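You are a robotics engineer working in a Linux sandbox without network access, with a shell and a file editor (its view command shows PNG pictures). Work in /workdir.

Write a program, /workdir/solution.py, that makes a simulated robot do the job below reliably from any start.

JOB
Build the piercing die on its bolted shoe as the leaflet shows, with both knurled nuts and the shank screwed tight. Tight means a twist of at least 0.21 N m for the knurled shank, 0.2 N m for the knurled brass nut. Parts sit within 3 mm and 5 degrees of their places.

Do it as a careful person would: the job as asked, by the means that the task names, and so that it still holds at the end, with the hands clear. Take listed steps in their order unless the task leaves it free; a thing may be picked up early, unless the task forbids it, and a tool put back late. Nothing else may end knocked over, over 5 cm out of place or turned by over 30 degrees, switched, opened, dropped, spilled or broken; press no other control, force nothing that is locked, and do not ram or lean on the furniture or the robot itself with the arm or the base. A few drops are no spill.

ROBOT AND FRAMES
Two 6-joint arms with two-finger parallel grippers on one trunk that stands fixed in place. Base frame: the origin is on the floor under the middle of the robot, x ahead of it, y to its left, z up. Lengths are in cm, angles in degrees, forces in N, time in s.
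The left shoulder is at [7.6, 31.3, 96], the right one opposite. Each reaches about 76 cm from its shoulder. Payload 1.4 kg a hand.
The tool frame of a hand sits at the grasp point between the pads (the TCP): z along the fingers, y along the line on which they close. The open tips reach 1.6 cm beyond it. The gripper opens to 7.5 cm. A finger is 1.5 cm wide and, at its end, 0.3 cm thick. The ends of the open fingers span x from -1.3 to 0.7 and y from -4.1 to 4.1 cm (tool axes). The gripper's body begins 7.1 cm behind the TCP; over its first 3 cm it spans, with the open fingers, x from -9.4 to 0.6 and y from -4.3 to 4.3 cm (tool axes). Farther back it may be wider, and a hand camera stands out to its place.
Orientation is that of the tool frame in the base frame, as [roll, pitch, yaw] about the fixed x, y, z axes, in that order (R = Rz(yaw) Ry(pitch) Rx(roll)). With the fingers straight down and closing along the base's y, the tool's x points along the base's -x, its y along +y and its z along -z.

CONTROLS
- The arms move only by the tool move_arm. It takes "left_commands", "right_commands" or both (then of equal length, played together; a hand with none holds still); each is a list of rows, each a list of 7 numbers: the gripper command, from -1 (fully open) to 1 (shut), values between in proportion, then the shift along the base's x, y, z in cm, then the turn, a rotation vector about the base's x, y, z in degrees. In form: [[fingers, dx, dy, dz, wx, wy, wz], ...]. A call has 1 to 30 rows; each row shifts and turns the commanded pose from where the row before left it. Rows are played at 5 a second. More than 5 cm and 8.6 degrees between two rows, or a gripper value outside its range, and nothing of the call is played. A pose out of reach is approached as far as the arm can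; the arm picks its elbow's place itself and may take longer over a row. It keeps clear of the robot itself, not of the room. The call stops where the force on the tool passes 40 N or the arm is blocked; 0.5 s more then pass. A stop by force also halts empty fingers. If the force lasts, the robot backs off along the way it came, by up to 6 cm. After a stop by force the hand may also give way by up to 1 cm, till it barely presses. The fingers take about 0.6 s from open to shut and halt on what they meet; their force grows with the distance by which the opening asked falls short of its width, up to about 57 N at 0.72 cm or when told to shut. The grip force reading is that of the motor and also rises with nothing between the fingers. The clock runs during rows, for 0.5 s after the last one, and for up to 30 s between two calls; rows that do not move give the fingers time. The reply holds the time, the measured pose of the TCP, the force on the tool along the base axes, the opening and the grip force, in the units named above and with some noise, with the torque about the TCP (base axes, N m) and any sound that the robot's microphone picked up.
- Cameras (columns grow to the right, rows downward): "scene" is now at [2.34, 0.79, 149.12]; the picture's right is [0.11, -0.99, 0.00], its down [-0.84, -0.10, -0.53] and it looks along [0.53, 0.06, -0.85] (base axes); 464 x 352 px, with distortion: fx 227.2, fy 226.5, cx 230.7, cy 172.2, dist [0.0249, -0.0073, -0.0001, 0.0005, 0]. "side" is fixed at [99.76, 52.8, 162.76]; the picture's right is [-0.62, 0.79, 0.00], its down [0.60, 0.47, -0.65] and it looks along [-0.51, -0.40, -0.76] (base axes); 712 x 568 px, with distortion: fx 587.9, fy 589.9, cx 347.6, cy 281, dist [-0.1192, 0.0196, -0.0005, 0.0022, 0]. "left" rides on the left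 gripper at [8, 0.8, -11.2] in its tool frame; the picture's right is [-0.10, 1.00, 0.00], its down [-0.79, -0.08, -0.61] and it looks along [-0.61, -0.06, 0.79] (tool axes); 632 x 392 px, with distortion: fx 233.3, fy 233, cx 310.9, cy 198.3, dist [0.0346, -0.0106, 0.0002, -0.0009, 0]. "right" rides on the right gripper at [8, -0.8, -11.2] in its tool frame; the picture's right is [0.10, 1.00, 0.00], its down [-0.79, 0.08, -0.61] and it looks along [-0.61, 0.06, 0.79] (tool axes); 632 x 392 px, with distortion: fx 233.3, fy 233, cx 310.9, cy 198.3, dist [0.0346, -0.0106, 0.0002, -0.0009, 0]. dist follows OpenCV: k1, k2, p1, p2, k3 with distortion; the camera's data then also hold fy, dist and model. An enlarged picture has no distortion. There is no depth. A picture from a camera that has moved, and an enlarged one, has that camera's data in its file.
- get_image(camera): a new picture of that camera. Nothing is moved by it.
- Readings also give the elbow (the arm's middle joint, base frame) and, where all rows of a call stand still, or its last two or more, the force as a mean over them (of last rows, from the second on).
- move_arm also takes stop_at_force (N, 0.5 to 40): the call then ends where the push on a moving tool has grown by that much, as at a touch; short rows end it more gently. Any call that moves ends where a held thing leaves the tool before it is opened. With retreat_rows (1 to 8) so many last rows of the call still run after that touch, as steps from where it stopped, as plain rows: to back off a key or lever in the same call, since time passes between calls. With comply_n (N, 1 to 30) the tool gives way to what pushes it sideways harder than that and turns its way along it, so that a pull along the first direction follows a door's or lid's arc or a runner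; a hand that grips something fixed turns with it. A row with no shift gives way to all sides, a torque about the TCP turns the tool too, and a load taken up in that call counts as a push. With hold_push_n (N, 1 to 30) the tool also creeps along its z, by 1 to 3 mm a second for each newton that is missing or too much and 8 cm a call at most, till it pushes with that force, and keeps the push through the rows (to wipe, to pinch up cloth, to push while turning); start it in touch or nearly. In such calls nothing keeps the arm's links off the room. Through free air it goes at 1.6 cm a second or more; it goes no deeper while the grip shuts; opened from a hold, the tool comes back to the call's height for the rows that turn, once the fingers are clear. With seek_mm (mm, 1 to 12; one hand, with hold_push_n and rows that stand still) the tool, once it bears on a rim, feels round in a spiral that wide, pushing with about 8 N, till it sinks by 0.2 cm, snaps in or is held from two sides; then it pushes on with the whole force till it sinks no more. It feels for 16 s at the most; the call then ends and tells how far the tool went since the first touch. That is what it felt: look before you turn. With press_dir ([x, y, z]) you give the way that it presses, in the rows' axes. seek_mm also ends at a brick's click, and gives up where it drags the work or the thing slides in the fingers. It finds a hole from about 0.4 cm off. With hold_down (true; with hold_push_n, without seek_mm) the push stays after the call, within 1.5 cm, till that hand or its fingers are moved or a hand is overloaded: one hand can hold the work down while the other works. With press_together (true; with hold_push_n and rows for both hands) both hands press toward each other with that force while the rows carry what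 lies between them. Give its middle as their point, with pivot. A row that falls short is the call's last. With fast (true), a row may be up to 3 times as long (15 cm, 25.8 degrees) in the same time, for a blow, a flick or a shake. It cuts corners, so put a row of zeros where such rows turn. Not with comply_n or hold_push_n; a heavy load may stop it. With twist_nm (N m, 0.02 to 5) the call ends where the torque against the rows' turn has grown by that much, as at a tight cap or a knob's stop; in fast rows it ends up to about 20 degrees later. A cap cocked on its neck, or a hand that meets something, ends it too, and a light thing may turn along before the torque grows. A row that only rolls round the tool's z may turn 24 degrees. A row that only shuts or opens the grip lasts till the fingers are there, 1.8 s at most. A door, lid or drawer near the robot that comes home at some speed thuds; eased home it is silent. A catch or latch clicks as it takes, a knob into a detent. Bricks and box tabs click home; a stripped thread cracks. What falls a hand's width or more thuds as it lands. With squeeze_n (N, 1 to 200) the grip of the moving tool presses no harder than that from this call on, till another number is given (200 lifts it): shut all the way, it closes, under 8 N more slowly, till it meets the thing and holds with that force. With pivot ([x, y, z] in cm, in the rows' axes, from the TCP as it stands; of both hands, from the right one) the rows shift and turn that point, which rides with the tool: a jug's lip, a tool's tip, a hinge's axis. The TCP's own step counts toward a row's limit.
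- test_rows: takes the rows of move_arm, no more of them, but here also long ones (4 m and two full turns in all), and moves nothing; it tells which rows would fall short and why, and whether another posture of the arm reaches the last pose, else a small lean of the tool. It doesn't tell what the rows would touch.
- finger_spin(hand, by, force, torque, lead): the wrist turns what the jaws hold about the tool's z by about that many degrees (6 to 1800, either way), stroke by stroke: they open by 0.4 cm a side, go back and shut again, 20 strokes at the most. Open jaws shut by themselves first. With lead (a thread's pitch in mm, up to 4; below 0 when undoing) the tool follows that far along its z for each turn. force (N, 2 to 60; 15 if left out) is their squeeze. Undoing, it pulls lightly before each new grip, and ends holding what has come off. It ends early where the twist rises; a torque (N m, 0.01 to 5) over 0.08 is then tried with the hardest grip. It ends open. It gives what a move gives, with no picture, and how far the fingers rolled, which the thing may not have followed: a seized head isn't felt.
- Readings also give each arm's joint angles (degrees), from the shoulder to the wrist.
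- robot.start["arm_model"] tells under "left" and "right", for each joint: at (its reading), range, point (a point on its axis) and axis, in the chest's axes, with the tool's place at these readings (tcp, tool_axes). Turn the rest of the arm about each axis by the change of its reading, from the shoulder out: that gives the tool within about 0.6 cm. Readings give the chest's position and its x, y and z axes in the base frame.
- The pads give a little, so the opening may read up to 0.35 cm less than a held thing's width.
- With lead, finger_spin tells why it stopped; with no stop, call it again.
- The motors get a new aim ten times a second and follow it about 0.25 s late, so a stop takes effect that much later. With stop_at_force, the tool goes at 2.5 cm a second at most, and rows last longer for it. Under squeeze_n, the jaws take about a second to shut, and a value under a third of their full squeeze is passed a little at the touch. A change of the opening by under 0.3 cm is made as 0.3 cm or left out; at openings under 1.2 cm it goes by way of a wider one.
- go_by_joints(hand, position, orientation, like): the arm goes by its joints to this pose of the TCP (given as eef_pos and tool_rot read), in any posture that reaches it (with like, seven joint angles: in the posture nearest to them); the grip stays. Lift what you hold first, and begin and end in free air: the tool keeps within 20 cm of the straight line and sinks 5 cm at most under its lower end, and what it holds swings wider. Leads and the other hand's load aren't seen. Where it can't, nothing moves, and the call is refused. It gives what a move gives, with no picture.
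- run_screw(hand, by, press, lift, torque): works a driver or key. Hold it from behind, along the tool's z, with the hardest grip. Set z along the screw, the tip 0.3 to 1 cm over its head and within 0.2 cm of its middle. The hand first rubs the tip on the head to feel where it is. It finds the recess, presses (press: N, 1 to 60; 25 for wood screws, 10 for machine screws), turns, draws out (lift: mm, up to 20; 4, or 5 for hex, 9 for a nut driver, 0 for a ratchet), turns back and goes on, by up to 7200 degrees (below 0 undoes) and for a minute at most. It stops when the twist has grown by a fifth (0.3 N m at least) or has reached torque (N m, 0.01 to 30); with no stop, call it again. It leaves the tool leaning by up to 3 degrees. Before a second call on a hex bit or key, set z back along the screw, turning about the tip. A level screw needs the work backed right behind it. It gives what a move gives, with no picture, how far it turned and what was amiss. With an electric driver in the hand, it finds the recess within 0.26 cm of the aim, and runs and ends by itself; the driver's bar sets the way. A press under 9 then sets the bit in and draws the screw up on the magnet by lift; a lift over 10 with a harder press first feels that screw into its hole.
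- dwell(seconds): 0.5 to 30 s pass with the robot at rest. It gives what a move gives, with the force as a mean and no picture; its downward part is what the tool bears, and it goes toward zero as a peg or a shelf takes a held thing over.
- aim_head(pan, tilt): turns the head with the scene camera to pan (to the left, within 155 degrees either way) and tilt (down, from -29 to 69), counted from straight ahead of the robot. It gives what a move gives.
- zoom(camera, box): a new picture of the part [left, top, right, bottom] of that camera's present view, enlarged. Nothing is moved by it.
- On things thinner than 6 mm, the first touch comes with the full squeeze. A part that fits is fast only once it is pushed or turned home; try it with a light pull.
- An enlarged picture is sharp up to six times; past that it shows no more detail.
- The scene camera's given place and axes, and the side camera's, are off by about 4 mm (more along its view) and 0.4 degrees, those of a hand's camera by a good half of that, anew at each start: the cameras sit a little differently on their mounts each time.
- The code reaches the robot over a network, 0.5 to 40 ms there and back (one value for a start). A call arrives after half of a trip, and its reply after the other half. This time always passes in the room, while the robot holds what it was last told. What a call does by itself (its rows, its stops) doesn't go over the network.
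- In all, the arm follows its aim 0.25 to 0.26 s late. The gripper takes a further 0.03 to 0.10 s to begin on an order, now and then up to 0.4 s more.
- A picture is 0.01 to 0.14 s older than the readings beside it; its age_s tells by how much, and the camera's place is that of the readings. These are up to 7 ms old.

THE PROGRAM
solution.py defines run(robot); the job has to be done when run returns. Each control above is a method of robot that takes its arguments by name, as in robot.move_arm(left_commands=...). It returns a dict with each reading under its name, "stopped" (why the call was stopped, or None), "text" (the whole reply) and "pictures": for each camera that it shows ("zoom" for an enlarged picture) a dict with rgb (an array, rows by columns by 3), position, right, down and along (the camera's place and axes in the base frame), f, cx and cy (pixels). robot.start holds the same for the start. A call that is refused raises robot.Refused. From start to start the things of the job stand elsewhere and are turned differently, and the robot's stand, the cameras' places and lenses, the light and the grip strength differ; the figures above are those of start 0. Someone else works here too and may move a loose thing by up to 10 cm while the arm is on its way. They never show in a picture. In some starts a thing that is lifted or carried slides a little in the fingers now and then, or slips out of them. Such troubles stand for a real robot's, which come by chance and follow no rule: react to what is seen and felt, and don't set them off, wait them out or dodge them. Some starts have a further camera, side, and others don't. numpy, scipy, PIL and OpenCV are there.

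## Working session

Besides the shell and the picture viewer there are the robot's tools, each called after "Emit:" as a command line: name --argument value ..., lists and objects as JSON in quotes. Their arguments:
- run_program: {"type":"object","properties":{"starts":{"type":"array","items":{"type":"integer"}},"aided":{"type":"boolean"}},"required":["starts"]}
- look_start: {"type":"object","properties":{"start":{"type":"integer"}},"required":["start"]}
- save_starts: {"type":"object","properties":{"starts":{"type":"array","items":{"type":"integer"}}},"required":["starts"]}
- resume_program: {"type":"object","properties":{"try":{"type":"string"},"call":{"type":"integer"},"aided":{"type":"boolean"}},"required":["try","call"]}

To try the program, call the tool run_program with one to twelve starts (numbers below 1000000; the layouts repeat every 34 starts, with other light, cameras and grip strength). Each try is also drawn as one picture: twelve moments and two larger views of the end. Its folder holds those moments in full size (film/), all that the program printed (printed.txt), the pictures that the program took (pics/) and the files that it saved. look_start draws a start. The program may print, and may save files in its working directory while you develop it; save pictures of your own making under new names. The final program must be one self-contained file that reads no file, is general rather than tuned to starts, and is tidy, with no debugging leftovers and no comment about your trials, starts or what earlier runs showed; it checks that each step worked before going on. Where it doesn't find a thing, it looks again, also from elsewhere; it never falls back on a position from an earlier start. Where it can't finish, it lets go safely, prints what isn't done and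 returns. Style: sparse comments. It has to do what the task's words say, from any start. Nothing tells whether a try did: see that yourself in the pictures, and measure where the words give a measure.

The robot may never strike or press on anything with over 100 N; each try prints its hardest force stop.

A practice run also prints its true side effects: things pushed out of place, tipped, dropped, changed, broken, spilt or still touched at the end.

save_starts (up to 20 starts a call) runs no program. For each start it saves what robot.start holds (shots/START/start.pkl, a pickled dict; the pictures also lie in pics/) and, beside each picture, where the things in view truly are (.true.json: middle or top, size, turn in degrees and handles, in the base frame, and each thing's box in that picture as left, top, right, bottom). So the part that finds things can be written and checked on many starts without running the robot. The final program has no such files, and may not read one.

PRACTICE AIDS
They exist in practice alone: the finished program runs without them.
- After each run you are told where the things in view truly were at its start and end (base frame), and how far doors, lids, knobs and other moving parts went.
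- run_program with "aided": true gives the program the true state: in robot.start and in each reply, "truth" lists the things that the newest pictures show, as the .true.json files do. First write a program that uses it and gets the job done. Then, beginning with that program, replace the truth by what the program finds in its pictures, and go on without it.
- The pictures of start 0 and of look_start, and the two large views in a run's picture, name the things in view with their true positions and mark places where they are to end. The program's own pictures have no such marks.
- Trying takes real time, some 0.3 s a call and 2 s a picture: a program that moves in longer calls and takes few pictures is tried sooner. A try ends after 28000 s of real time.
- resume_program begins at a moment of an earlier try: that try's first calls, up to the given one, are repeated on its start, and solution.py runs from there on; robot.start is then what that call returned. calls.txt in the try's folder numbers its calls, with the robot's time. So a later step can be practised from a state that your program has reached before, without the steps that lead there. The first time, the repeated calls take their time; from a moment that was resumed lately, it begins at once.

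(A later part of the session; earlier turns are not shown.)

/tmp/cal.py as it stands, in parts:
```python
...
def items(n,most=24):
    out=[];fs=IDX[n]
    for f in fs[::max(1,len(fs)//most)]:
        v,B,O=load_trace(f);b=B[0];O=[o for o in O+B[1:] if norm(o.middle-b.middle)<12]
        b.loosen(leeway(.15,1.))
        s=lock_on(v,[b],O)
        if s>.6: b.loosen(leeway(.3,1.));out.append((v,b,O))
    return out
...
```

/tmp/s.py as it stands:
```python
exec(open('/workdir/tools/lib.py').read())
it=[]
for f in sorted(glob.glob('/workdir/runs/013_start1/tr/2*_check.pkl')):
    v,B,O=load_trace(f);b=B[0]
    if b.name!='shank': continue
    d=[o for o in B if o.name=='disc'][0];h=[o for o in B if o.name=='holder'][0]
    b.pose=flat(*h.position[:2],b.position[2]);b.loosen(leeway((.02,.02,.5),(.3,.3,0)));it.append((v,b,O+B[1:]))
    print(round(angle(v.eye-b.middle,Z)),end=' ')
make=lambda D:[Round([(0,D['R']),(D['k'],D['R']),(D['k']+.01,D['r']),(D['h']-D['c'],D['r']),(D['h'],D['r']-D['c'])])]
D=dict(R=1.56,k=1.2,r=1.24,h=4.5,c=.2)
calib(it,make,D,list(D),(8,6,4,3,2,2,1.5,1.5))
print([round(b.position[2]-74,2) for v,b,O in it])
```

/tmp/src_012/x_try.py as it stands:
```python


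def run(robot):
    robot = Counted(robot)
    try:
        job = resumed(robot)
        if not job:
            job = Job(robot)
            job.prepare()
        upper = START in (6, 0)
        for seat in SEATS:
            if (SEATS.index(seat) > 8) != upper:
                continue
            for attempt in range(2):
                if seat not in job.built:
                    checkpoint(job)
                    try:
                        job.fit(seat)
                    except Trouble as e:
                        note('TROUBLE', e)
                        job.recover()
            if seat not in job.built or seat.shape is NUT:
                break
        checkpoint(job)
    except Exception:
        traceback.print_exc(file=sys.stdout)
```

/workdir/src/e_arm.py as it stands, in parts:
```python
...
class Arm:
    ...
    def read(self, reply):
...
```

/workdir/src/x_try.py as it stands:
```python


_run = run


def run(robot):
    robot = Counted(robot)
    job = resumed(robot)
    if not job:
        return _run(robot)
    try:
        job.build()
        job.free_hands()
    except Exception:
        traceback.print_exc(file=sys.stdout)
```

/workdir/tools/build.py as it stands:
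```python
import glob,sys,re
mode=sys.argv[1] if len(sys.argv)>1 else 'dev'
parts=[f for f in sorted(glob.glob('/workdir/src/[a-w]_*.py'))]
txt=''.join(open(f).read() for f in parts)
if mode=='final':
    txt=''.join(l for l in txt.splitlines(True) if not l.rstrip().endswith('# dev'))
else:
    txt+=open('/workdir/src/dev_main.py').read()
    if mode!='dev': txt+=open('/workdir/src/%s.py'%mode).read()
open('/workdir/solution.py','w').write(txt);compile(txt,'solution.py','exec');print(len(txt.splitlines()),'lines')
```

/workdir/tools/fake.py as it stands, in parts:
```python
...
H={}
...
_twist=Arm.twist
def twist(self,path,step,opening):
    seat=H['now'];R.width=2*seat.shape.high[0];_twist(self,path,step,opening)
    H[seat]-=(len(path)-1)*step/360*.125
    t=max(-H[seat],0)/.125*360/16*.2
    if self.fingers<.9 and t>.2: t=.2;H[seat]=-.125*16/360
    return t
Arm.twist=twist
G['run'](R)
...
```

```bash
cd /workdir; sed -i 's/^_run = run$/_run = run\nPATIENCE = 1900/' src/x_try.py; python3 - <<'E'
s=open('/workdir/tools/fake.py').read()
s=s.replace("def twist(self,path,step,opening):","def twist(self,path,opening,fast):").replace("_twist(self,path,step,opening)","_twist(self,path,opening,fast);step=4")
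s=s.replace("    return t\nArm","    if t>.55: t=.55;H[seat]=-.125*44/360\n    return t\nArm")
open('/workdir/tools/fake.py','w').write(s)
E
python3 tools/build.py x_try; (for s in 0 2 4 6 8 10 12; do python3 tools/fake.py $s; done) & (for s in 1 3 5 7 9 11 13; do python3 tools/fake.py $s; done); wait
cat > tools/brief.py <<'E'
import sys,re
for f in sys.argv[1:]:
    out=[];last=None
    for l in open(f):
        w=l.split()
        if len(w)>8 and w[2].isupper() and 'cost' in l: out.append('%s %s%s c%.0f t%s e%s'%(w[2][:3],w[4][0],'' if 'final' in l else '>',float(w[6]),w[8],w[10]))
        elif 'SCREW' in l: out[-1]+=' (%s n%s t%s e%s)'%(w[3][0],w[4],w[6],w[8])
        elif 'SHOVE' in l: out.append('SHOVE '+w[3])
        elif 'PRESS' in l and 'fake' not in f: out.append('PRESS')
        elif 'probed' in l: out[-1]+=' p'
        elif w and not w[0].isdigit(): out.append('!! '+l.strip()[:70])
        if w and w[0].isdigit(): last=w[1]
    print(f.split('/')[-2],'t',last,':',' | '.join(out))
E
python3 tools/brief.py /tmp/fake_start{0,1,2,3,4,5,6,7,8,9,10,11,12,13}/log.txt
```

```text
2219 lines
0 t 818 pics 211 calls 632
1 t 821 pics 205 calls 624
2 t 835 pics 211 calls 631
3 t 859 pics 212 calls 637
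4 t 846 pics 226 calls 660
5 t 775 pics 216 calls 619
6 t 819 pics 207 calls 612
7 t 819 pics 210 calls 615
9 t 954 pics 242 calls 752
8 t 785 pics 203 calls 596
11 t 736 pics 204 calls 589
10 t 777 pics 201 calls 598
13 t 786 pics 230 calls 656
12 t 761 pics 196 calls 580
fake_start0 t 818 : BLO l c0 t5 e107/64 | BUT l c1 t-5 e87/70 | BUT l c1 t0 e85/64 | PIN l c0 t10 e96/63 | SPA l c1 t15 e99/63 | SPA l c1 t0 e102/67 | STR l c0 t10 e78/62 | NUT l c1 t-5 e67/64 (l n53 t15 e45) | NUT r> c5 t20 e52/72 | NUT l c0 t0 e102/65 (l n57 t15 e65) | PIL l c3 t30 e55/73 | PIL l c3 t30 e57/103 | SPR r c2 t-15 e52/62 | SPR r> c4 t0 e56/57 | SPR l c0 t0 e101/79 | BUS r c3 t-20 e70/62 | BUS r> c8 t40 e56/90 | BUS l c1 t0 e101/67 | HOL l c0 t0 e52/63 | PUN l c10 t35 e73/70 | PUN l c6 t40 e80/75 | DIS r c4 t35 e57/61 | SHA l c6 t-45 e85/76 p (l n57 t15 e46) | !! The die is built, with both nuts and the shank tight.
fake_start1 t 821 : SHOVE block | BLO r c3 t30 e47/103 | BUT r c0 t0 e101/85 | BUT l> c4 t0 e82/78 | BUT r c0 t0 e98/94 | PIN r c3 t30 e46/117 | SPA r c0 t0 e76/100 | SPA l c4 t25 e149/58 | SHOVE stripper | STR l> c6 t20 e47/106 | STR r c0 t0 e86/85 | NUT r c0 t0 e55/80 (r n57 t15 e92) | NUT r c1 t10 e116/84 (r n57 t15 e82) | PIL r c4 t35 e54/128 | PIL l c1 t-15 e77/57 | SPR r c0 t0 e118/92 | SPR r c1 t5 e118/74 | BUS r c1 t0 e78/89 | BUS r c3 t-15 e47/81 | HOL r c0 t0 e120/70 | PUN r c5 t-25 e47/106 | PUN l c6 t40 e111/65 | DIS r c0 t0 e83/70 | SHA r> c12 t-95 e55/104 | SHA r c6 t-45 e126/82 p (r n57 t15 e81) | !! The die is built, with both nuts and the shank tight.
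fake_start2 t 835 : BLO l c1 t10 e98/60 | BUT l c1 t-5 e102/58 | BUT l c1 t10 e90/58 | PIN l c1 t15 e131/63 | SPA l c2 t-15 e63/61 | SPA l c5 t25 e46/88 | STR l c1 t15 e123/58 | NUT r c0 t0 e101/68 (r n57 t15 e59) | NUT r c2 t20 e75/60 (l n57 t15 e58) | PIL l c3 t30 e90/64 | PIL l c0 t-5 e61/69 | SPR r c0 t0 e55/78 | SPR r c4 t30 e114/58 | BUS r c1 t0 e63/71 | BUS r c5 t35 e80/63 | HOL l c1 t3 e46/58 | PUN l c9 t20 e58/56 | PUN l c4 t-5 e56/67 | DIS r c1 t-15 e116/60 | SHA r> c11 t115 e57/127 | SHA l c6 t-45 e102/66 p (l n37 t35 e57) | !! The die is built, with both nuts and the shank tight.
fake_start3 t 859 : BLO l c2 t20 e59/60 | BUT r c0 t0 e58/64 | BUT r c3 t25 e54/80 | PIN l> c43 t-75 e48/119 | PIN l> c39 t55 e125/109 | PIN r c0 t10 e117/65 | SPA r c1 t5 e67/69 | SPA l c3 t20 e49/69 | STR l c3 t25 e118/59 | NUT r c0 t0 e113/68 (r n57 t15 e69) | NUT r c1 t-5 e87/60 (r n53 t15 e45) | PIL l c4 t35 e69/61 | PIL l c0 t0 e65/65 | SPR r c0 t0 e87/79 | SPR r c2 t20 e67/60 | BUS r c1 t0 e55/68 | BUS r c5 t35 e55/86 | HOL r c0 t0 e126/62 | PUN r c8 t45 e45/86 | PUN l c4 t-20 e66/70 | DIS r c0 t0 e88/65 | SHA r c6 t-45 e97/79 p (r n57 t15 e48) | !! The die is built, with both nuts and the shank tight.
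fake_start4 t 846 : BLO l c2 t25 e96/57 | BUT r c4 t20 e92/54 | BUT l c4 t-15 e69/60 | PIN l c2 t25 e144/65 | SPA r c2 t20 e52/64 | SPA l c8 t45 e52/94 | STR l c3 t30 e125/57 | NUT r c1 t-15 e53/62 (r n37 t35 e57) | NUT r c3 t30 e86/61 (l n37 t35 e56) | PIL l c4 t35 e56/60 | PIL l c2 t25 e49/79 | SPR r c4 t30 e48/90 | SPR r c5 t40 e55/71 | BUS r c2 t-10 e61/61 | BUS l c5 t35 e55/94 | HOL r c2 t-13 e131/61 | PUN l c8 t-30 e57/60 | PUN l c4 t-25 e61/61 | DIS r c2 t25 e112/60 | SHA r c8 t-45 e104/67 p (r n31 t40 e56) | !! The die is built, with both nuts and the shank tight.
fake_start5 t 775 : BLO r c0 t0 e89/88 | BUT r c5 t35 e49/87 | BUT l> c8 t45 e50/92 | BUT r c0 t0 e89/92 | PIN r c1 t-5 e58/66 | SPA l> c4 t0 e133/84 | SPA r c1 t-5 e83/77 | SPA l c4 t30 e62/67 | STR r c0 t10 e50/89 | NUT r c0 t0 e95/77 (r n57 t15 e90) | NUT r c2 t20 e53/95 (r n57 t15 e79) | PIL r c7 t50 e48/143 | PIL l c2 t-20 e77/58 | SPR r c0 t0 e111/87 | SPR r c4 t30 e52/101 | BUS r c1 t0 e73/84 | BUS r c1 t-5 e59/80 | HOL r c0 t0 e141/77 | PUN r c5 t35 e49/93 | PUN l c7 t40 e110/63 | DIS r c0 t0 e78/67 | SHA r c7 t-50 e163/79 p p p p p (r n57 t15 e79) | !! The die is built, with both nuts and the shank tight.
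fake_start6 t 819 : BLO l c1 t20 e109/64 | BUT l c3 t25 e71/62 | BUT l c3 t20 e67/67 | PIN l c1 t-10 e91/59 | SPA l c3 t25 e138/58 | SPA l c1 t5 e129/59 | STR r c0 t10 e56/70 | NUT r c0 t0 e107/66 (r n57 t15 e74) | NUT r c1 t15 e60/67 (r n49 t15 e55) | PIL l c4 t35 e70/65 | PIL l c0 t0 e67/65 | SPR r c0 t0 e106/84 | SPR r c2 t-15 e60/64 | BUS r c1 t0 e98/68 | BUS r c2 t-15 e62/58 | HOL r c0 t0 e130/68 | PUN r c9 t50 e46/105 | PUN l c6 t40 e120/85 | DIS r c0 t0 e75/70 | SHA r> c11 t115 e49/130 | SHA l c6 t-45 e104/66 p (r n57 t15 e56) | !! The die is built, with both nuts and the shank tight.
fake_start7 t 819 : BLO l c0 t0 e76/70 | BUT l c0 t0 e111/75 | BUT l c0 t0 e133/73 | PIN l c2 t10 e95/74 | SPA l c1 t0 e112/66 | SPA l c1 t0 e124/66 | STR l c0 t0 e113/62 | NUT l c0 t0 e65/68 (l n57 t15 e57) | NUT r c3 t30 e86/63 (l n57 t15 e77) | PIL l c0 t-10 e71/63 | PIL l c0 t0 e68/69 | SPR r c1 t-5 e98/73 | SPR r> c4 t-10 e54/65 | SPR l c0 t0 e94/89 | BUS r c1 t0 e74/67 | BUS l c4 t25 e47/87 | HOL r c2 t-18 e154/65 | PUN l c5 t10 e78/63 | PUN l c1 t-5 e63/82 | DIS r c2 t25 e111/64 | SHA r c6 t-45 e134/65 p p (l n57 t15 e60) | !! The die is built, with both nuts and the shank tight.
fake_start8 t 785 : BLO l c0 t5 e126/72 | BUT l c1 t0 e95/69 | BUT l c1 t0 e100/70 | PIN l c2 t25 e52/93 | SPA l c1 t15 e114/69 | SPA l c0 t0 e91/76 | STR l c0 t5 e136/65 | NUT l c0 t0 e105/64 (l n51 t15 e55) | NUT r c2 t25 e113/63 (l n57 t15 e75) | PIL l c1 t-15 e66/60 | PIL l c0 t0 e67/68 | SPR r c1 t5 e106/74 | SPR r c4 t30 e87/60 | BUS r c1 t0 e103/72 | BUS l c4 t25 e45/80 | HOL r c1 t-14 e141/61 | PUN l c4 t10 e73/60 | PUN l c2 t-10 e64/83 | DIS r c1 t-15 e62/58 | SHA r> c10 t95 e89/124 | SHA l c6 t-45 e80/75 p (l n57 t15 e57) | !! The die is built, with both nuts and the shank tight.
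fake_start9 t 954 : BLO l> c7 t10 e108/53 | BLO r c4 t-25 e78/55 | BUT r c4 t25 e95/54 | BUT l> c8 t0 e63/75 | BUT r c5 t30 e116/56 | PIN l c4 t35 e108/62 | SPA l> c6 t0 e55/75 | SPA r c2 t-15 e65/62 | SPA l c4 t35 e49/60 | STR l> c6 t0 e83/69 | STR r c3 t-25 e101/57 | NUT r c2 t-20 e65/63 (r n35 t40 e56) | NUT r c3 t30 e63/60 (r n29 t45 e57) | PIL l c7 t50 e59/64 | PIL l c3 t30 e49/64 | SPR r c1 t-15 e66/65 | SPR r c5 t35 e75/59 | BUS r c2 t-20 e60/62 | BUS r c6 t35 e97/55 | HOL r c3 t-8 e130/65 | PUN l c14 t50 e91/54 | PUN l c10 t50 e89/61 | DIS r c3 t30 e143/64 | SHA r c7 t-45 e56/57 p (r n29 t45 e61) | !! The die is built, with both nuts and the shank tight.
fake_start10 t 777 : BLO l c0 t0 e131/86 | BUT l c0 t0 e58/87 | BUT l c0 t0 e52/92 | PIN l c1 t-10 e51/68 | SPA l c1 t5 e136/75 | SPA l c0 t0 e117/89 | STR l c0 t0 e70/81 | NUT l c1 t-10 e54/76 (l n57 t15 e77) | NUT l c1 t15 e50/97 (l n57 t15 e88) | PIL l c0 t0 e71/64 | PIL l c0 t0 e70/77 | SPR r c2 t-20 e63/61 | SPR l c3 t-20 e50/86 | BUS l c5 t35 e53/76 | BUS l c7 t45 e51/113 | HOL l c0 t0 e53/75 | PUN l c2 t-5 e84/71 | PUN l c2 t-15 e73/91 | DIS r> c4 t0 e57/86 | DIS l c0 t0 e101/69 | SHA r c8 t60 e61/70 p (l n57 t15 e76) | !! The die is built, with both nuts and the shank tight.
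fake_start11 t 736 : BLO l c0 t0 e67/102 | BUT l c0 t0 e68/94 | BUT l c0 t0 e53/103 | PIN l c0 t0 e77/86 | SPA l c0 t0 e105/96 | SPA l c3 t20 e49/114 | STR l c0 t0 e142/101 | NUT l c0 t0 e96/81 (l n57 t15 e93) | NUT r> c4 t-10 e59/51 | NUT l c0 t0 e56/85 (l n57 t15 e97) | PIL l c1 t-20 e51/77 | PIL l c2 t25 e48/116 | SPR l c0 t0 e128/80 | SPR l c5 t40 e47/112 | BUS l c1 t0 e64/77 | BUS l c2 t5 e56/92 | HOL l c0 t0 e82/83 | PUN l c2 t-15 e78/89 | PUN l c2 t-10 e60/93 | DIS r> c6 t30 e54/95 | DIS l c0 t0 e53/88 | SHA l c8 t60 e72/149 p (l n57 t15 e89) | !! The die is built, with both nuts and the shank tight.
fake_start12 t 761 : BLO l c1 t20 e126/62 | BUT l c3 t25 e140/60 | BUT l c5 t25 e51/74 | PIN l c2 t-15 e108/58 | SPA r c0 t0 e66/70 | SPA l c1 t-5 e132/65 | STR l c2 t25 e129/62 | NUT r c0 t0 e97/65 (r n57 t15 e78) | NUT r c0 t0 e101/68 (r n57 t15 e58) | PIL l c4 t35 e70/62 | PIL l c0 t0 e68/68 | SPR r c0 t0 e104/79 | SPR r c4 t30 e50/81 | BUS r c1 t0 e54/71 | BUS r c3 t-5 e121/56 | HOL r c0 t0 e133/72 | PUN l c9 t30 e75/62 | PUN l c5 t30 e101/71 | DIS r c0 t-5 e53/72 | SHA r> c10 t-95 e52/117 | SHA r c6 t-45 e139/68 p (r n57 t15 e61) | !! The die is built, with both nuts and the shank tight.
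fake_start13 t 786 : BLO r c0 t0 e100/89 | BUT r c0 t0 e57/86 | BUT l> c4 t0 e106/86 | BUT r c0 t0 e86/93 | PIN r c0 t0 e78/76 | SPA r c0 t0 e60/91 | SPA r c3 t-20 e48/74 | STR l> c4 t0 e64/86 | STR r c0 t0 e86/84 | NUT r c0 t0 e117/78 (r n57 t15 e91) | NUT r c0 t0 e121/67 (r n57 t15 e81) | PIL r c6 t45 e52/138 | PIL l c2 t25 e73/65 | SPR r c0 t0 e121/88 | SPR r c8 t50 e52/124 | BUS r c1 t0 e57/85 | BUS r c2 t-15 e49/88 | HOL r c0 t0 e104/78 | PUN r c6 t40 e53/93 | PUN l c6 t40 e79/60 | DIS r c0 t0 e54/68 | SHA r c7 t-45 e57/83 p p p p p p (r n57 t15 e80) | !! The die is built, with both nuts and the shank tight.
```

```bash
cd /workdir; grep "PIN" runs/013_start*/log.txt /tmp/fake_start3/log.txt | cut -c1-190; python3 - <<'E'
import json,glob
for s in range(20):
    seen={}
    for f in glob.glob('/workdir/shots/%d/pics/*.true.json'%s)+glob.glob('/workdir/shots/%d/*.true.json'%s):
        d=json.load(open(f))
        d=d if isinstance(d,list) else d.get('things',d)
        for t in d:
            if 'pin' in t['name']: seen[t['name']]={k:v for k,v in t.items() if k not in('box','name')}
    print(s,seen)
E
```

```text
runs/013_start0/log.txt:87 118 PIN 0 left cost 0.2 tilt 0 [38.71 53.59 74.  ] [ 0. -0.  1.] final
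runs/013_start1/log.txt:120 160 PIN 0 right cost 3.6 tilt 30 [60.19 -4.12 74.  ] [-0.  0.  1.] final
runs/013_start3/log.txt:100 130 PIN 0 left cost 42.7 tilt -75 [57.18  7.11 74.6 ] [-0.91 -0.4   0.  ] [37.  14.6 74.6]
runs/013_start3/log.txt:116 159 PIN 0 left cost 38.4 tilt 55 [36.96 14.63 74.6 ] [0. 1. 0.] [31. -8. 74.]
runs/013_start3/log.txt:128 181 PIN 0 right cost 0.1 tilt 0 [31.15 -8.18 74.  ] [0. 0. 1.] final
runs/013_start9/log.txt:246 256 PIN 0 left cost 3.7 tilt 30 [52.28 40.02 74.  ] [-0. -0.  1.] final
/tmp/fake_start3/log.txt:74 102 PIN 0 left cost 43.2 tilt -75 elbow 48/119 [57.18  7.13 74.6 ] [-0.91 -0.42  0.  ] [37.  14.6 74.6]
/tmp/fake_start3/log.txt:89 128 PIN 0 left cost 38.7 tilt 55 elbow 125/109 [36.98 14.61 74.6 ] [0. 1. 0.] [32. -9. 74.]
/tmp/fake_start3/log.txt:102 149 PIN 0 right cost 0.4 tilt 10 elbow 117/65 [32.27 -9.25 74.  ] [0. 0. 1.] final
0 {'short locating pin': {'centre': [39.2, 54.9, 75.0], 'size': [1.2, 1.2, 2.1], 'yaw': -16.0, 'tilt': 0, 'foot_top_z': [74.0, 76.1]}}
1 {'short locating pin': {'centre': [61.4, -4.5, 75.0], 'size': [1.2, 1.2, 2.1], 'yaw': 122.0, 'tilt': 0, 'foot_top_z': [74.0, 76.1]}}
2 {'short locating pin': {'centre': [34.6, 24.2, 75.8], 'size': [1.2, 1.2, 2.1], 'yaw': 15.0, 'tilt': 0, 'foot_top_z': [74.8, 76.9]}}
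3 {'short locating pin': {'centre': [54.9, 6.0, 74.6], 'size': [1.2, 1.2, 2.1], 'yaw': -65.0, 'tilt': 90, 'foot_top_z': [73.9, 75.3]}}
4 {'short locating pin': {'centre': [34.3, 34.9, 75.8], 'size': [1.2, 1.2, 2.1], 'yaw': 43.0, 'tilt': 0, 'foot_top_z': [74.8, 76.9]}}
5 {'short locating pin': {'centre': [47.5, 0.0, 75.0], 'size': [1.2, 1.2, 2.1], 'yaw': 171.0, 'tilt': 0, 'foot_top_z': [74.0, 76.1]}}
6 {'short locating pin': {'centre': [39.4, 35.9, 75.0], 'size': [1.2, 1.2, 2.1], 'yaw': 125.0, 'tilt': 0, 'foot_top_z': [74.0, 76.1]}}
7 {'short locating pin': {'centre': [45.4, 19.1, 75.0], 'size': [1.2, 1.2, 2.1], 'yaw': -113.0, 'tilt': 0, 'foot_top_z': [74.0, 76.1]}}
8 {'short locating pin': {'centre': [61.5, 37.6, 75.0], 'size': [1.2, 1.2, 2.1], 'yaw': 42.0, 'tilt': 0, 'foot_top_z': [74.0, 76.1]}}
9 {'short locating pin': {'centre': [52.6, 39.3, 75.0], 'size': [1.2, 1.2, 2.1], 'yaw': 155.0, 'tilt': 0, 'foot_top_z': [74.0, 76.1]}}
10 {'short locating pin': {'centre': [59.2, 24.4, 75.0], 'size': [1.2, 1.2, 2.1], 'yaw': -146.0, 'tilt': 0, 'foot_top_z': [74.0, 76.1]}}
11 {'short locating pin': {'centre': [44.5, 47.0, 75.0], 'size': [1.2, 1.2, 2.1], 'yaw': -55.0, 'tilt': 0, 'foot_top_z': [74.0, 76.1]}}
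12 {'short locating pin': {'centre': [32.3, 31.6, 75.0], 'size': [1.2, 1.2, 2.1], 'yaw': 75.0, 'tilt': 0, 'foot_top_z': [74.0, 76.1]}}
13 {'short locating pin': {'centre': [47.4, -27.3, 75.9], 'size': [1.2, 1.2, 2.1], 'yaw': 34.0, 'tilt': 0, 'foot_top_z': [74.9, 77.0]}}
14 {'short locating pin': {'centre': [56.7, 11.7, 75.0], 'size': [1.2, 1.2, 2.1], 'yaw': 153.0, 'tilt': 0, 'foot_top_z': [74.0, 76.1]}}
15 {'short locating pin': {'centre': [44.7, 18.1, 75.0], 'size': [1.2, 1.2, 2.1], 'yaw': -130.0, 'tilt': 0, 'foot_top_z': [74.0, 76.1]}}
16 {'short locating pin': {'centre': [57.0, 39.3, 75.0], 'size': [1.2, 1.2, 2.1], 'yaw': 61.0, 'tilt': 0, 'foot_top_z': [74.0, 76.1]}}
17 {'short locating pin': {'centre': [46.7, 25.7, 75.0], 'size': [1.2, 1.2, 2.1], 'yaw': -54.0, 'tilt': 0, 'foot_top_z': [74.0, 76.1]}}
18 {'short locating pin': {'centre': [29.9, 13.1, 75.0], 'size': [1.2, 1.2, 2.1], 'yaw': -51.0, 'tilt': 0, 'foot_top_z': [74.0, 76.1]}}
19 {'short locating pin': {'centre': [52.8, 14.3, 75.0], 'size': [1.2, 1.2, 2.1], 'yaw': -83.0, 'tilt': 0, 'foot_top_z': [74.0, 76.1]}}
```

```bash
cd /workdir; ls; wc -l src/*.py solution.py
```

```text
pics
runs
shots
solution.py
src
start0
tools
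   306 src/a_geom.py
    79 src/b_parts.py
   248 src/c_fit.py
   271 src/d_find.py
    75 src/dev_main.py
   301 src/e_arm.py
    19 src/exp1.py
    52 src/exp2.py
    54 src/exp3.py
    33 src/exp4.py
   318 src/f_plan.py
   268 src/g_job.py
   337 src/h_job.py
    68 src/kin0.py
    41 src/x_exp.py
    41 src/x_ik.py
    16 src/x_try.py
  2219 solution.py
  4746 total
```

```bash
cd /workdir; cat src/h_job.py src/x_try.py
```

```text
PATIENCE = 3000


class Job(Bench):
    """The handling of the parts."""

    # ------------------------------------------------------------ taking and setting down

    def widest_opening(self, body, pose):
        """The opening that leaves the fingers the most room, both to a part and to the things around it."""
        room, width = self.room(body), body.shape.grip.width
        return max(np.minimum(width + np.array([3, 2, 1.2, .8]), WIDEST),
                   key=lambda w: min((w - width) / 2, np.r_[-1, MARGINS][room.clearance(pose[None], w)[0]]) + .01 * w * (w < width + 1.3))

    def take(self, body, carry):
        """Grips and lifts a part, unless it turns out to lie otherwise than was planned."""
        arm, shape, goal = carry.arm, body.shape, carry.start @ carry.grasp
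        opening = max(self.widest_opening(body, goal), shape.grip.width + 1.2)
        cloud, sink = hand_cloud(WIDEST)
        close = min(body.points()[:, 2].max() - apply(goal, TIP * Z)[2] + .9, 2.4)
        above = max(-(self.room().gap(apply(goal, cloud)) - sink).min() + 2.5, close + 1.5)
        self.hover(arm, goal, above, WIDEST)
        arm.set_opening(opening)
        for height in [above] + [4.5] * int(above > 7.5) + [close] * 3:
            if height < above:
                arm.glide(shifted(goal, height * Z), 2.5)
            way = goal - arm.pose
            change = self.look_at(arm, body, .6 if height == above else .1)
            if change is None:
                return False
            goal = change @ goal
            if height == close and norm((goal - arm.pose - way)[:3, 3]) < .35:
                break
        R, spare, spin = level_axes(goal), (opening - shape.grip.width) / 2, 3 if shape.round else 1.5
        arm.trim(shifted(goal, close * Z), strictness((.3, .25 * spare, .6), (1.5, 2, spin), R), TIP * Z, 2)
        arm.glide(goal, .8, touching=True)
        arm.trim(goal, strictness((.2, .15, .12), (1.5, 2, spin), R), TIP * Z, 3)
        note('  before grip', difference(goal, arm.pose, TIP * Z))  # dev
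        arm.work_fingers(0)
        note('  gripped', arm.opening, arm.reply[arm.name + '_grasp_force'], difference(goal, arm.pose, TIP * Z))  # dev
        if not -.45 < arm.opening - shape.grip.width < .25:
            self.withdraw(arm, body, opening)
            raise Trouble(f'the fingers missed the {body.name}')
        found = inv(arm.pose) @ goal @ inv(carry.grasp)
        pads = apply(inv(found), Z) * (shape in (BLOCK, STRIPPER), 0, 1)
        across = found[:3, 1] if shape in (BLOCK, STRIPPER) else np.cross(found[:3, 2], np.cross(Y, found[:3, 2]))
        squared = nudged(found, np.r_[0, 0, 0, turn_of(swing(across * np.sign(across[1]), Y))], apply(found, pads))
        arm.held, arm.in_hand = body, shifted(squared, -Y * apply(squared, pads)[1])
        self.loose.remove(body)
        arm.bear(shape.weight)
        if not arm.glide(shifted(arm.pose, 3.2 * Z), 1.2, touching=shape in (PILLAR, PUNCH)):
            raise Trouble(f'the {body.name} could not be lifted')
        return True

    def let_go(self, arm):
        body = arm.held
        arm.bear(0.0)
        arm.held = None
        self.withdraw(arm, body, self.widest_opening(body, arm.pose))

    def withdraw(self, arm, body, opening=None):
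        level = arm.pose[2, 3] + max(body.points()[:, 2].max() - apply(arm.pose, TIP * Z)[2] + 1.2, 2)
        for _ in range(2):
            if arm.pose[2, 3] < level - .7:
                arm.follow(arm.sweep([arm.q, lifted(arm, arm.q, arm.pose[2, 3] + 1.2), lifted(arm, arm.q, level)]), opening=opening)

    def set_down(self, arm, end):
        body = arm.held
        self.hover(arm, end @ inv(arm.in_hand), 3)
        with suppress(Trouble):
            self.look_in_hand(arm, arm.picture(body.points(200), 1.2), [arm.hand()])
        arm.in_hand = inv(arm.pose) @ body.pose
        goal = end @ inv(arm.in_hand)
        arm.glide(shifted(goal, .6 * Z))
        for depth in (.3, .8):
            arm.glide(shifted(goal, -depth * Z), .4, touching=True)
            note('  set down', difference(goal, arm.pose))  # dev
            if arm.pose[2, 3] - goal[2, 3] > .2 - depth:
                break
        place = body.middle
        self.let_go(arm)
        body.pose = end if is_lying(end) or not body.shape.round else flat(*end[:2, 3], TABLE)
        body.pose = shifted(body.pose, (place - apply(end, body.shape.middle)) * (1, 1, 0))
        self.loose.append(body)

    def put_away(self, arm):
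        """Sets a held part down on an open place."""
        relays = relay_stations(self.room(), self.corners, [arm], arm.held, inv(arm.in_hand)[None], arm.held.shape.round)
        cost, _, _, end = min((relay.choice() for relay in relays), key=lambda choice: choice[0], default=[np.inf] * 4)
        if np.isinf(cost):
            raise Trouble(f'there is no place to set the {arm.held.name} down')
        self.set_down(arm, end)

    def shove(self, body):
        """Pushes a part that cannot be taken to a better place."""
        plan = plan_shove(self.room(body), self.room(), self.corners, self.arms, body)
        if not plan:
            raise Trouble(f'the {body.name} is out of reach')
        arm, first, last = plan
        note('SHOVE', body.name, arm.name, first[:3, 3], last[:3, 3], first[:3, 2])  # dev
        self.hover(arm, first, 3, 0)
        for depth in (.6, 1.2):
            arm.glide(shifted(first, -depth * Z), .7, touching=True)
            if arm.pose[2, 3] - first[2, 3] > .25 - depth:
                break
        level = Z * np.clip(arm.pose[2, 3] - .2 - first[2, 3], -1, .2)
        arm.glide(shifted(last, level), .5, touching=True)
        arm.glide(shifted(arm.pose, unit(first[:3, 3] - last[:3, 3]) * .5 + 2.5 * Z))
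        self.loose.remove(body)
        self.survey()

    # ------------------------------------------------------------ putting parts in

    def mouth(self, seat, like):
        """The pose of a part that just enters its seat, turned like the given pose."""
        guides = [b for b in self.assembly if b.shape is seat.guide]
        if not seat.shape.round and len(guides) == 2:
            a, b = (apply(g.pose, (0, 0, seat.entry + TABLE - g.position[2])) for g in guides)
            place, yaw = (a + b) / 2, heading(a - b)
        else:
            place = apply(self.shoe.pose, (seat.x, 0, seat.entry))
            guide = min(guides, key=lambda g: norm(g.position - place))
            if guide is not self.shoe:
                own = next(s for s, body in self.built.items() if body is guide)
                place = apply(guide.pose @ inv(self.seat_pose(own, guide.pose)), place)
            yaw = heading(guide.pose[:3, 0])
        turned = heading(like[:3, 0])
        return flat(*place, turned if seat.shape.round else turned + wrap(yaw - turned, 180))

    def aim(self, arm, mouth, height, exact):
        """The pose from which a dip brings the held part into a mouth, and the weights for a miss of it."""
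        shape, q = arm.held.shape, arm.joints_for(mouth @ inv(arm.in_hand))
        step, way = arm.shoulder_way(q, arm.in_hand[:3, 3])
        weights = strictness((exact, exact, .35), (1.2, 1.2, 8) if shape.round else (1.2, 1.2, np.degrees(exact / shape.radius) * 1.2))
        return arm.pose_at(q + height * step), weights @ (np.eye(6) - np.outer(way * (1, 1, 0, 1, 1, 1), np.eye(6)[2]))

    def enter(self, arm, seat, like):
        """Dips the held part at the mouth of its seat till it sinks in, aiming anew and then also nearer and farther."""
        exact, travel = .03 if seat.shape in (PIN, PUNCH) else .06, seat.entry - seat.z - seat.drop
        self.travel(arm, arm.joints_for(shifted(self.mouth(seat, like), (2.5 if seat.shape is HOLDER else 1.8) * Z) @ inv(arm.in_hand)))
        self.look_at_seat(arm, seat)
        arm.glide(self.aim(arm, self.mouth(seat, like), .9, exact)[0], 1)
        for attempt, beyond in enumerate((0, 0, .07, -.07, 0, .15, -.15, 0)):
            for _ in range(3 if attempt or exact < .05 or seat.shape is SHANK else 1):
                self.look_at_seat(arm, seat)
                mouth, foot = shifted(self.mouth(seat, like), beyond * level_axes(arm.pose)[:, 0]), arm.in_hand[:3, 3]
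                goal, weights = self.aim(arm, mouth, .75, exact)
                note('  hover', difference(goal, arm.pose, foot), '%.1f' % norm(weights @ difference(arm.pose, goal, foot)))  # dev
                if norm(weights @ difference(arm.pose, goal, foot)) < 1.3:
                    break
                arm.trim(goal, weights, foot, 5)
                note('  steered', difference(goal, arm.pose, foot), '%.1f' % norm(weights @ difference(arm.pose, goal, foot)))  # dev
            for depth in (.7, 1.3) if travel > .6 else (.8,):
                arm.dip(arm.held.position[2] - mouth[2, 3] + depth, foot)
                note('  dipped', difference(mouth, arm.held.pose))  # dev
                if travel > .6 and arm.held.position[2] - mouth[2, 3] < -.5:
                    return
            self.look_at_seat(arm, seat)
            miss = difference(self.mouth(seat, like), arm.held.pose)
            note('  probed', miss)  # dev
            if miss[2] < -min(.45, travel - .18) and norm(miss[:2]) < .25:
                return
            arm.dip(miss[2] - .75, foot)
        raise Trouble(f'the {seat.shape.name} did not go in')

    def insert(self, arm, seat, like):
        """Brings the held part down to its seat, rocking it where it sticks, and lets it go."""
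        body = arm.held
        self.enter(arm, seat, like)
        mouth = self.mouth(seat, like)
        home = shifted(mouth, (seat.z + seat.drop - seat.entry) * Z)
        for press, *rock in ((.1, 0, 0), (.8, 0, 0), (.5, 1.5, 0), (.5, 0, 1.5), (.5, -1.5, 0), (.5, 0, -1.5)):
            if body.position[2] - home[2, 3] > .3:
                pose = nudged(shifted(home, -press * Z), np.r_[0, 0, 0, rock, 0], mouth[:3, 3])
                arm.follow(arm.line(pose @ inv(arm.in_hand), .8, arm.in_hand[:3, 3]), touching=True)
                note('  lowered', difference(home, body.pose), arm.reply['stopped'] or '')  # dev
                if body.position[2] > max(mouth[2, 3] - .6, home[2, 3] + .6):
                    raise Trouble(f'the {body.name} stuck at the mouth of its seat')
        self.pending = body
        self.let_go(arm)

    def press(self, seat):
        """Presses the pending part down with the finger tips, where it stands highest."""
        body, grip = self.pending, seat.shape.grip
        high_end = 0 if body.shape.round else np.clip(body.pose[2, 0] * 200, -1, 1) * min(.7 * body.shape.high[0], 5)
        home = shifted(self.seat_pose(seat, body.pose), body.pose[:3, 0] * high_end)
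        grasps = np.array([upright_grasp(grip.face, tilt) for tilt in range(-10, 31, 5)])
        poses = frame(home[:3, 3]) @ hinge(2, heading(home[:3, 0]) + np.arange(0, 360, 15 if body.shape.round else 90))
        rise = body.position[2] - home[2, 3] + 1.5
        cost, k, g, pose = Station(self.room(body), self.arms, grasps, shifted(poses, .15 * Z), grip.straddle, rise).choice()
        note('  PRESS', cost)  # dev
        if np.isfinite(cost):
            arm, goal = self.arms[k], shifted(pose, -.15 * Z) @ grasps[g]
            self.hover(arm, goal, max(rise, seat.entry - seat.z - grip.face + 1.5), grip.straddle)
            self.measure(arm, seat, [rise - 1.5], .5)
            arm.trim(shifted(goal, (arm.pose[2, 3] - goal[2, 3]) * Z), strictness((.12, .12, .5), (2, 2, 5)), TIP * Z)
            arm.glide(shifted(goal, -1.2 * Z), .6, touching=True)
            note('  pressed', difference(goal, arm.pose, TIP * Z))  # dev
            self.withdraw(arm, body)
            arm.work_fingers(max(grip.width + 1, 4))

    def screw(self, seat, height):
        """Turns the pending part down by its knurl with a light grip, and then with the hardest till the fingers slip."""
        body, knurl, place = self.pending, 2 * seat.shape.high[0], self.seat_pose(seat)[:3, 3]
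        opening, room = knurl + 1.6, self.room(body)
        (_, run), arm = max(((stroke_poses(room, arm, place, opening), arm) for arm in self.arms), key=lambda o: o[0][0] - 6 * o[1].parked)
        if len(run) < 12:
            raise Trouble(f'the {body.name} cannot be turned')
        note('  SCREW', arm.name, len(run), 'tilt %.0f' % angle(run[0][:3, 2], -Z), 'elbow %.0f' % arm.joints_for(run)[:, 2].min())  # dev

        def poses():
            lifts = max(height + .1 - KNURL_TIP, 0) - .002 * np.arange(len(run))
            return np.array([shifted(T, (body.position - place) * (1, 1, 0) + lift * Z) for T, lift in zip(run, lifts)])

        self.hover(arm, poses()[0], body.shape.high[2] + .8, opening)
        self.measure(arm, seat, [height], .45)
        arm.glide(poses()[0])
        turns, heights, torques, firm = len(run) * STROKE_STEP / 360, [], [], False
        while len(heights) * turns < 16:
            arm.trim(poses()[0], strictness((.3, .25, .2), (3, 3, 10), level_axes(run[0])), TIP * Z, 2)
            seen = self.measure(arm, seat, [height], .45)
            height = height if seen is None else seen
            heights.append(height)
            earlier = heights[:-int(2.5 / turns + 1)]
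            stalled = bool(earlier) and height > earlier[-1] - .1
            if stalled and len(torques) > 16:
                self.withdraw(arm, body)
                if np.median(torques[-12:]) > .24:
                    return
                raise Trouble(f'the {body.name} does not run down its thread')
            firm, path = firm or stalled or height < .14, arm.joints_for(poses())
            step = 10 if firm else len(path)
            for k in range(0, len(path) - 4, step):
                torque = arm.twist(path[k:k + step + 1], None if k else 0 if firm else knurl - .25, not firm)
                note('  stroke', len(heights), k, 'firm' * int(firm), 'torque %.2f' % torque, arm.opening, arm.reply[arm.name + '_grasp_force'], arm.lag)  # dev
                torques += [torque] * int(firm and arm.opening > knurl - .4)
                if len(torques) > 1 and min(torques[-2:]) > .34:
                    return self.withdraw(arm, body, opening)
            arm.follow([*path[norm(path - arm.q).argmin():2:-6], path[0]], opening=opening, fast=True)
        self.withdraw(arm, body)
        raise Trouble(f'the {body.name} did not get tight')

    # ------------------------------------------------------------ the steps

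    def choose(self, seat):
        """The part to take next on the way to filling a seat, and its carry, or None if it cannot be taken."""
        options = []
        for body in [b for b in self.loose if b.shape is seat.shape]:
            for other in self.loose:
                if other.middle[2] > body.middle[2] and other is not body and body.distance(other.points() - .3 * Z).min() < -.1:
                    return other, plan_carry(self.room(other), self.corners, self.arms, other)
            room = self.room(body)
            options.append((body, plan_carry(room, self.corners, self.arms, body, seat_station(room, self.arms, seat, self.seat_pose(seat)))))
        # A part that has fallen onto the assembly goes first.
        return min(options, key=lambda o: (self.shoe.distance(o[0].middle * (1, 1, 0) + Z * (TABLE + .5)) > 0, o[1].cost if o[1] else np.inf))

    def bring(self, seat):
        for _ in range(10):
            body, carry = self.choose(seat)
            if not carry:
                self.shove(body)
                continue
            note(body.name.upper(), seat.x, carry.arm.name, 'cost %.1f' % carry.cost, 'tilt %.0f' % heading((-carry.grasp[2, 2], carry.grasp[0, 2])), 'elbow %.0f/%.0f' % tuple(carry.arm.joints_for(T @ carry.grasp)[2] for T in (carry.start, carry.end)), body.position, body.axis, 'final' if carry.final else carry.end[:3, 3])  # dev
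            if self.take(body, carry):
                if carry.final:
                    return self.insert(carry.arm, seat, carry.end)
                self.set_down(carry.arm, carry.end)
        raise Trouble(f'the {seat.shape.name} could not be brought to its seat')

    def fit(self, seat, mishap):
        if seat.shape in self.missing() and not self.pending:
            self.look_around(seat.shape, mishap)
        if not self.pending and seat.shape in self.missing():
            self.pending = Body(seat.shape, self.seat_pose(seat))
        if not self.pending:
            self.bring(seat)
        height = self.check(seat)
        checkpoint(self)  # dev
        if seat.shape in THREADED and height < seat.drop + .3:
            self.screw(seat, height)
            height = self.check(seat)
        for limit in (.2, .25) * (seat.shape not in THREADED):
            if height > limit:
                self.press(seat)
                height = self.check(seat)
        if height > .33:
            if seat.shape not in THREADED or height > seat.drop:
                self.loose.append(self.pending)
                self.pending = None
            raise Trouble(f'the {seat.shape.name} stands {10 * height:.0f} mm high')
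        self.built[seat], self.pending = self.pending, None

    def free_hands(self):
        for arm in self.arms:
            if arm.held:
                self.put_away(arm)
            elif arm.opening > .25 and arm.reply[arm.name + '_grasp_force'] > 5:
                arm.work_fingers(arm.opening + 1.4)
            self.park(arm)

    def build(self):
        for seat in SEATS:
            mishap = self.shoe.position
            for attempt in range(10):
                if max(arm.reply['t'] for arm in self.arms) > PATIENCE:
                    raise Trouble('the job has taken too long')
                self.favour = turn(Z * 140 * attempt) @ X * (attempt > 1)
                try:
                    if attempt:
                        self.free_hands()
                        self.survey()
                    if seat not in self.built:
                        self.fit(seat, mishap)
                    checkpoint(self)  # dev
                    break
                except Exception as trouble:
                    print(f'{seat.shape.name}: {trouble}')
                    note('TROUBLE', '' if isinstance(trouble, Trouble) else traceback.format_exc())  # dev
                    mishap = next((arm.pose[:3, 3] for arm in self.arms if not arm.parked), mishap)
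            else:
                raise Trouble(f'the {seat.shape.name} could not be fitted')


def run(robot):
    job = Job(robot)
    try:
        job.prepare()
        job.build()
    except Exception as trouble:
        print(f'Stopped: {trouble}')
    for _ in range(3):
        with suppress(Exception):
            job.free_hands()
    undone = [seat.shape.name for seat in SEATS if seat not in job.built]
    print('Not done: ' + ', '.join(undone) if undone else 'The die is built, with both nuts and the shank tight.')


_run = run
PATIENCE = 1900


def run(robot):
    robot = Counted(robot)
    job = resumed(robot)
    if not job:
        return _run(robot)
    try:
        job.build()
        job.free_hands()
    except Exception:
        traceback.print_exc(file=sys.stdout)
```

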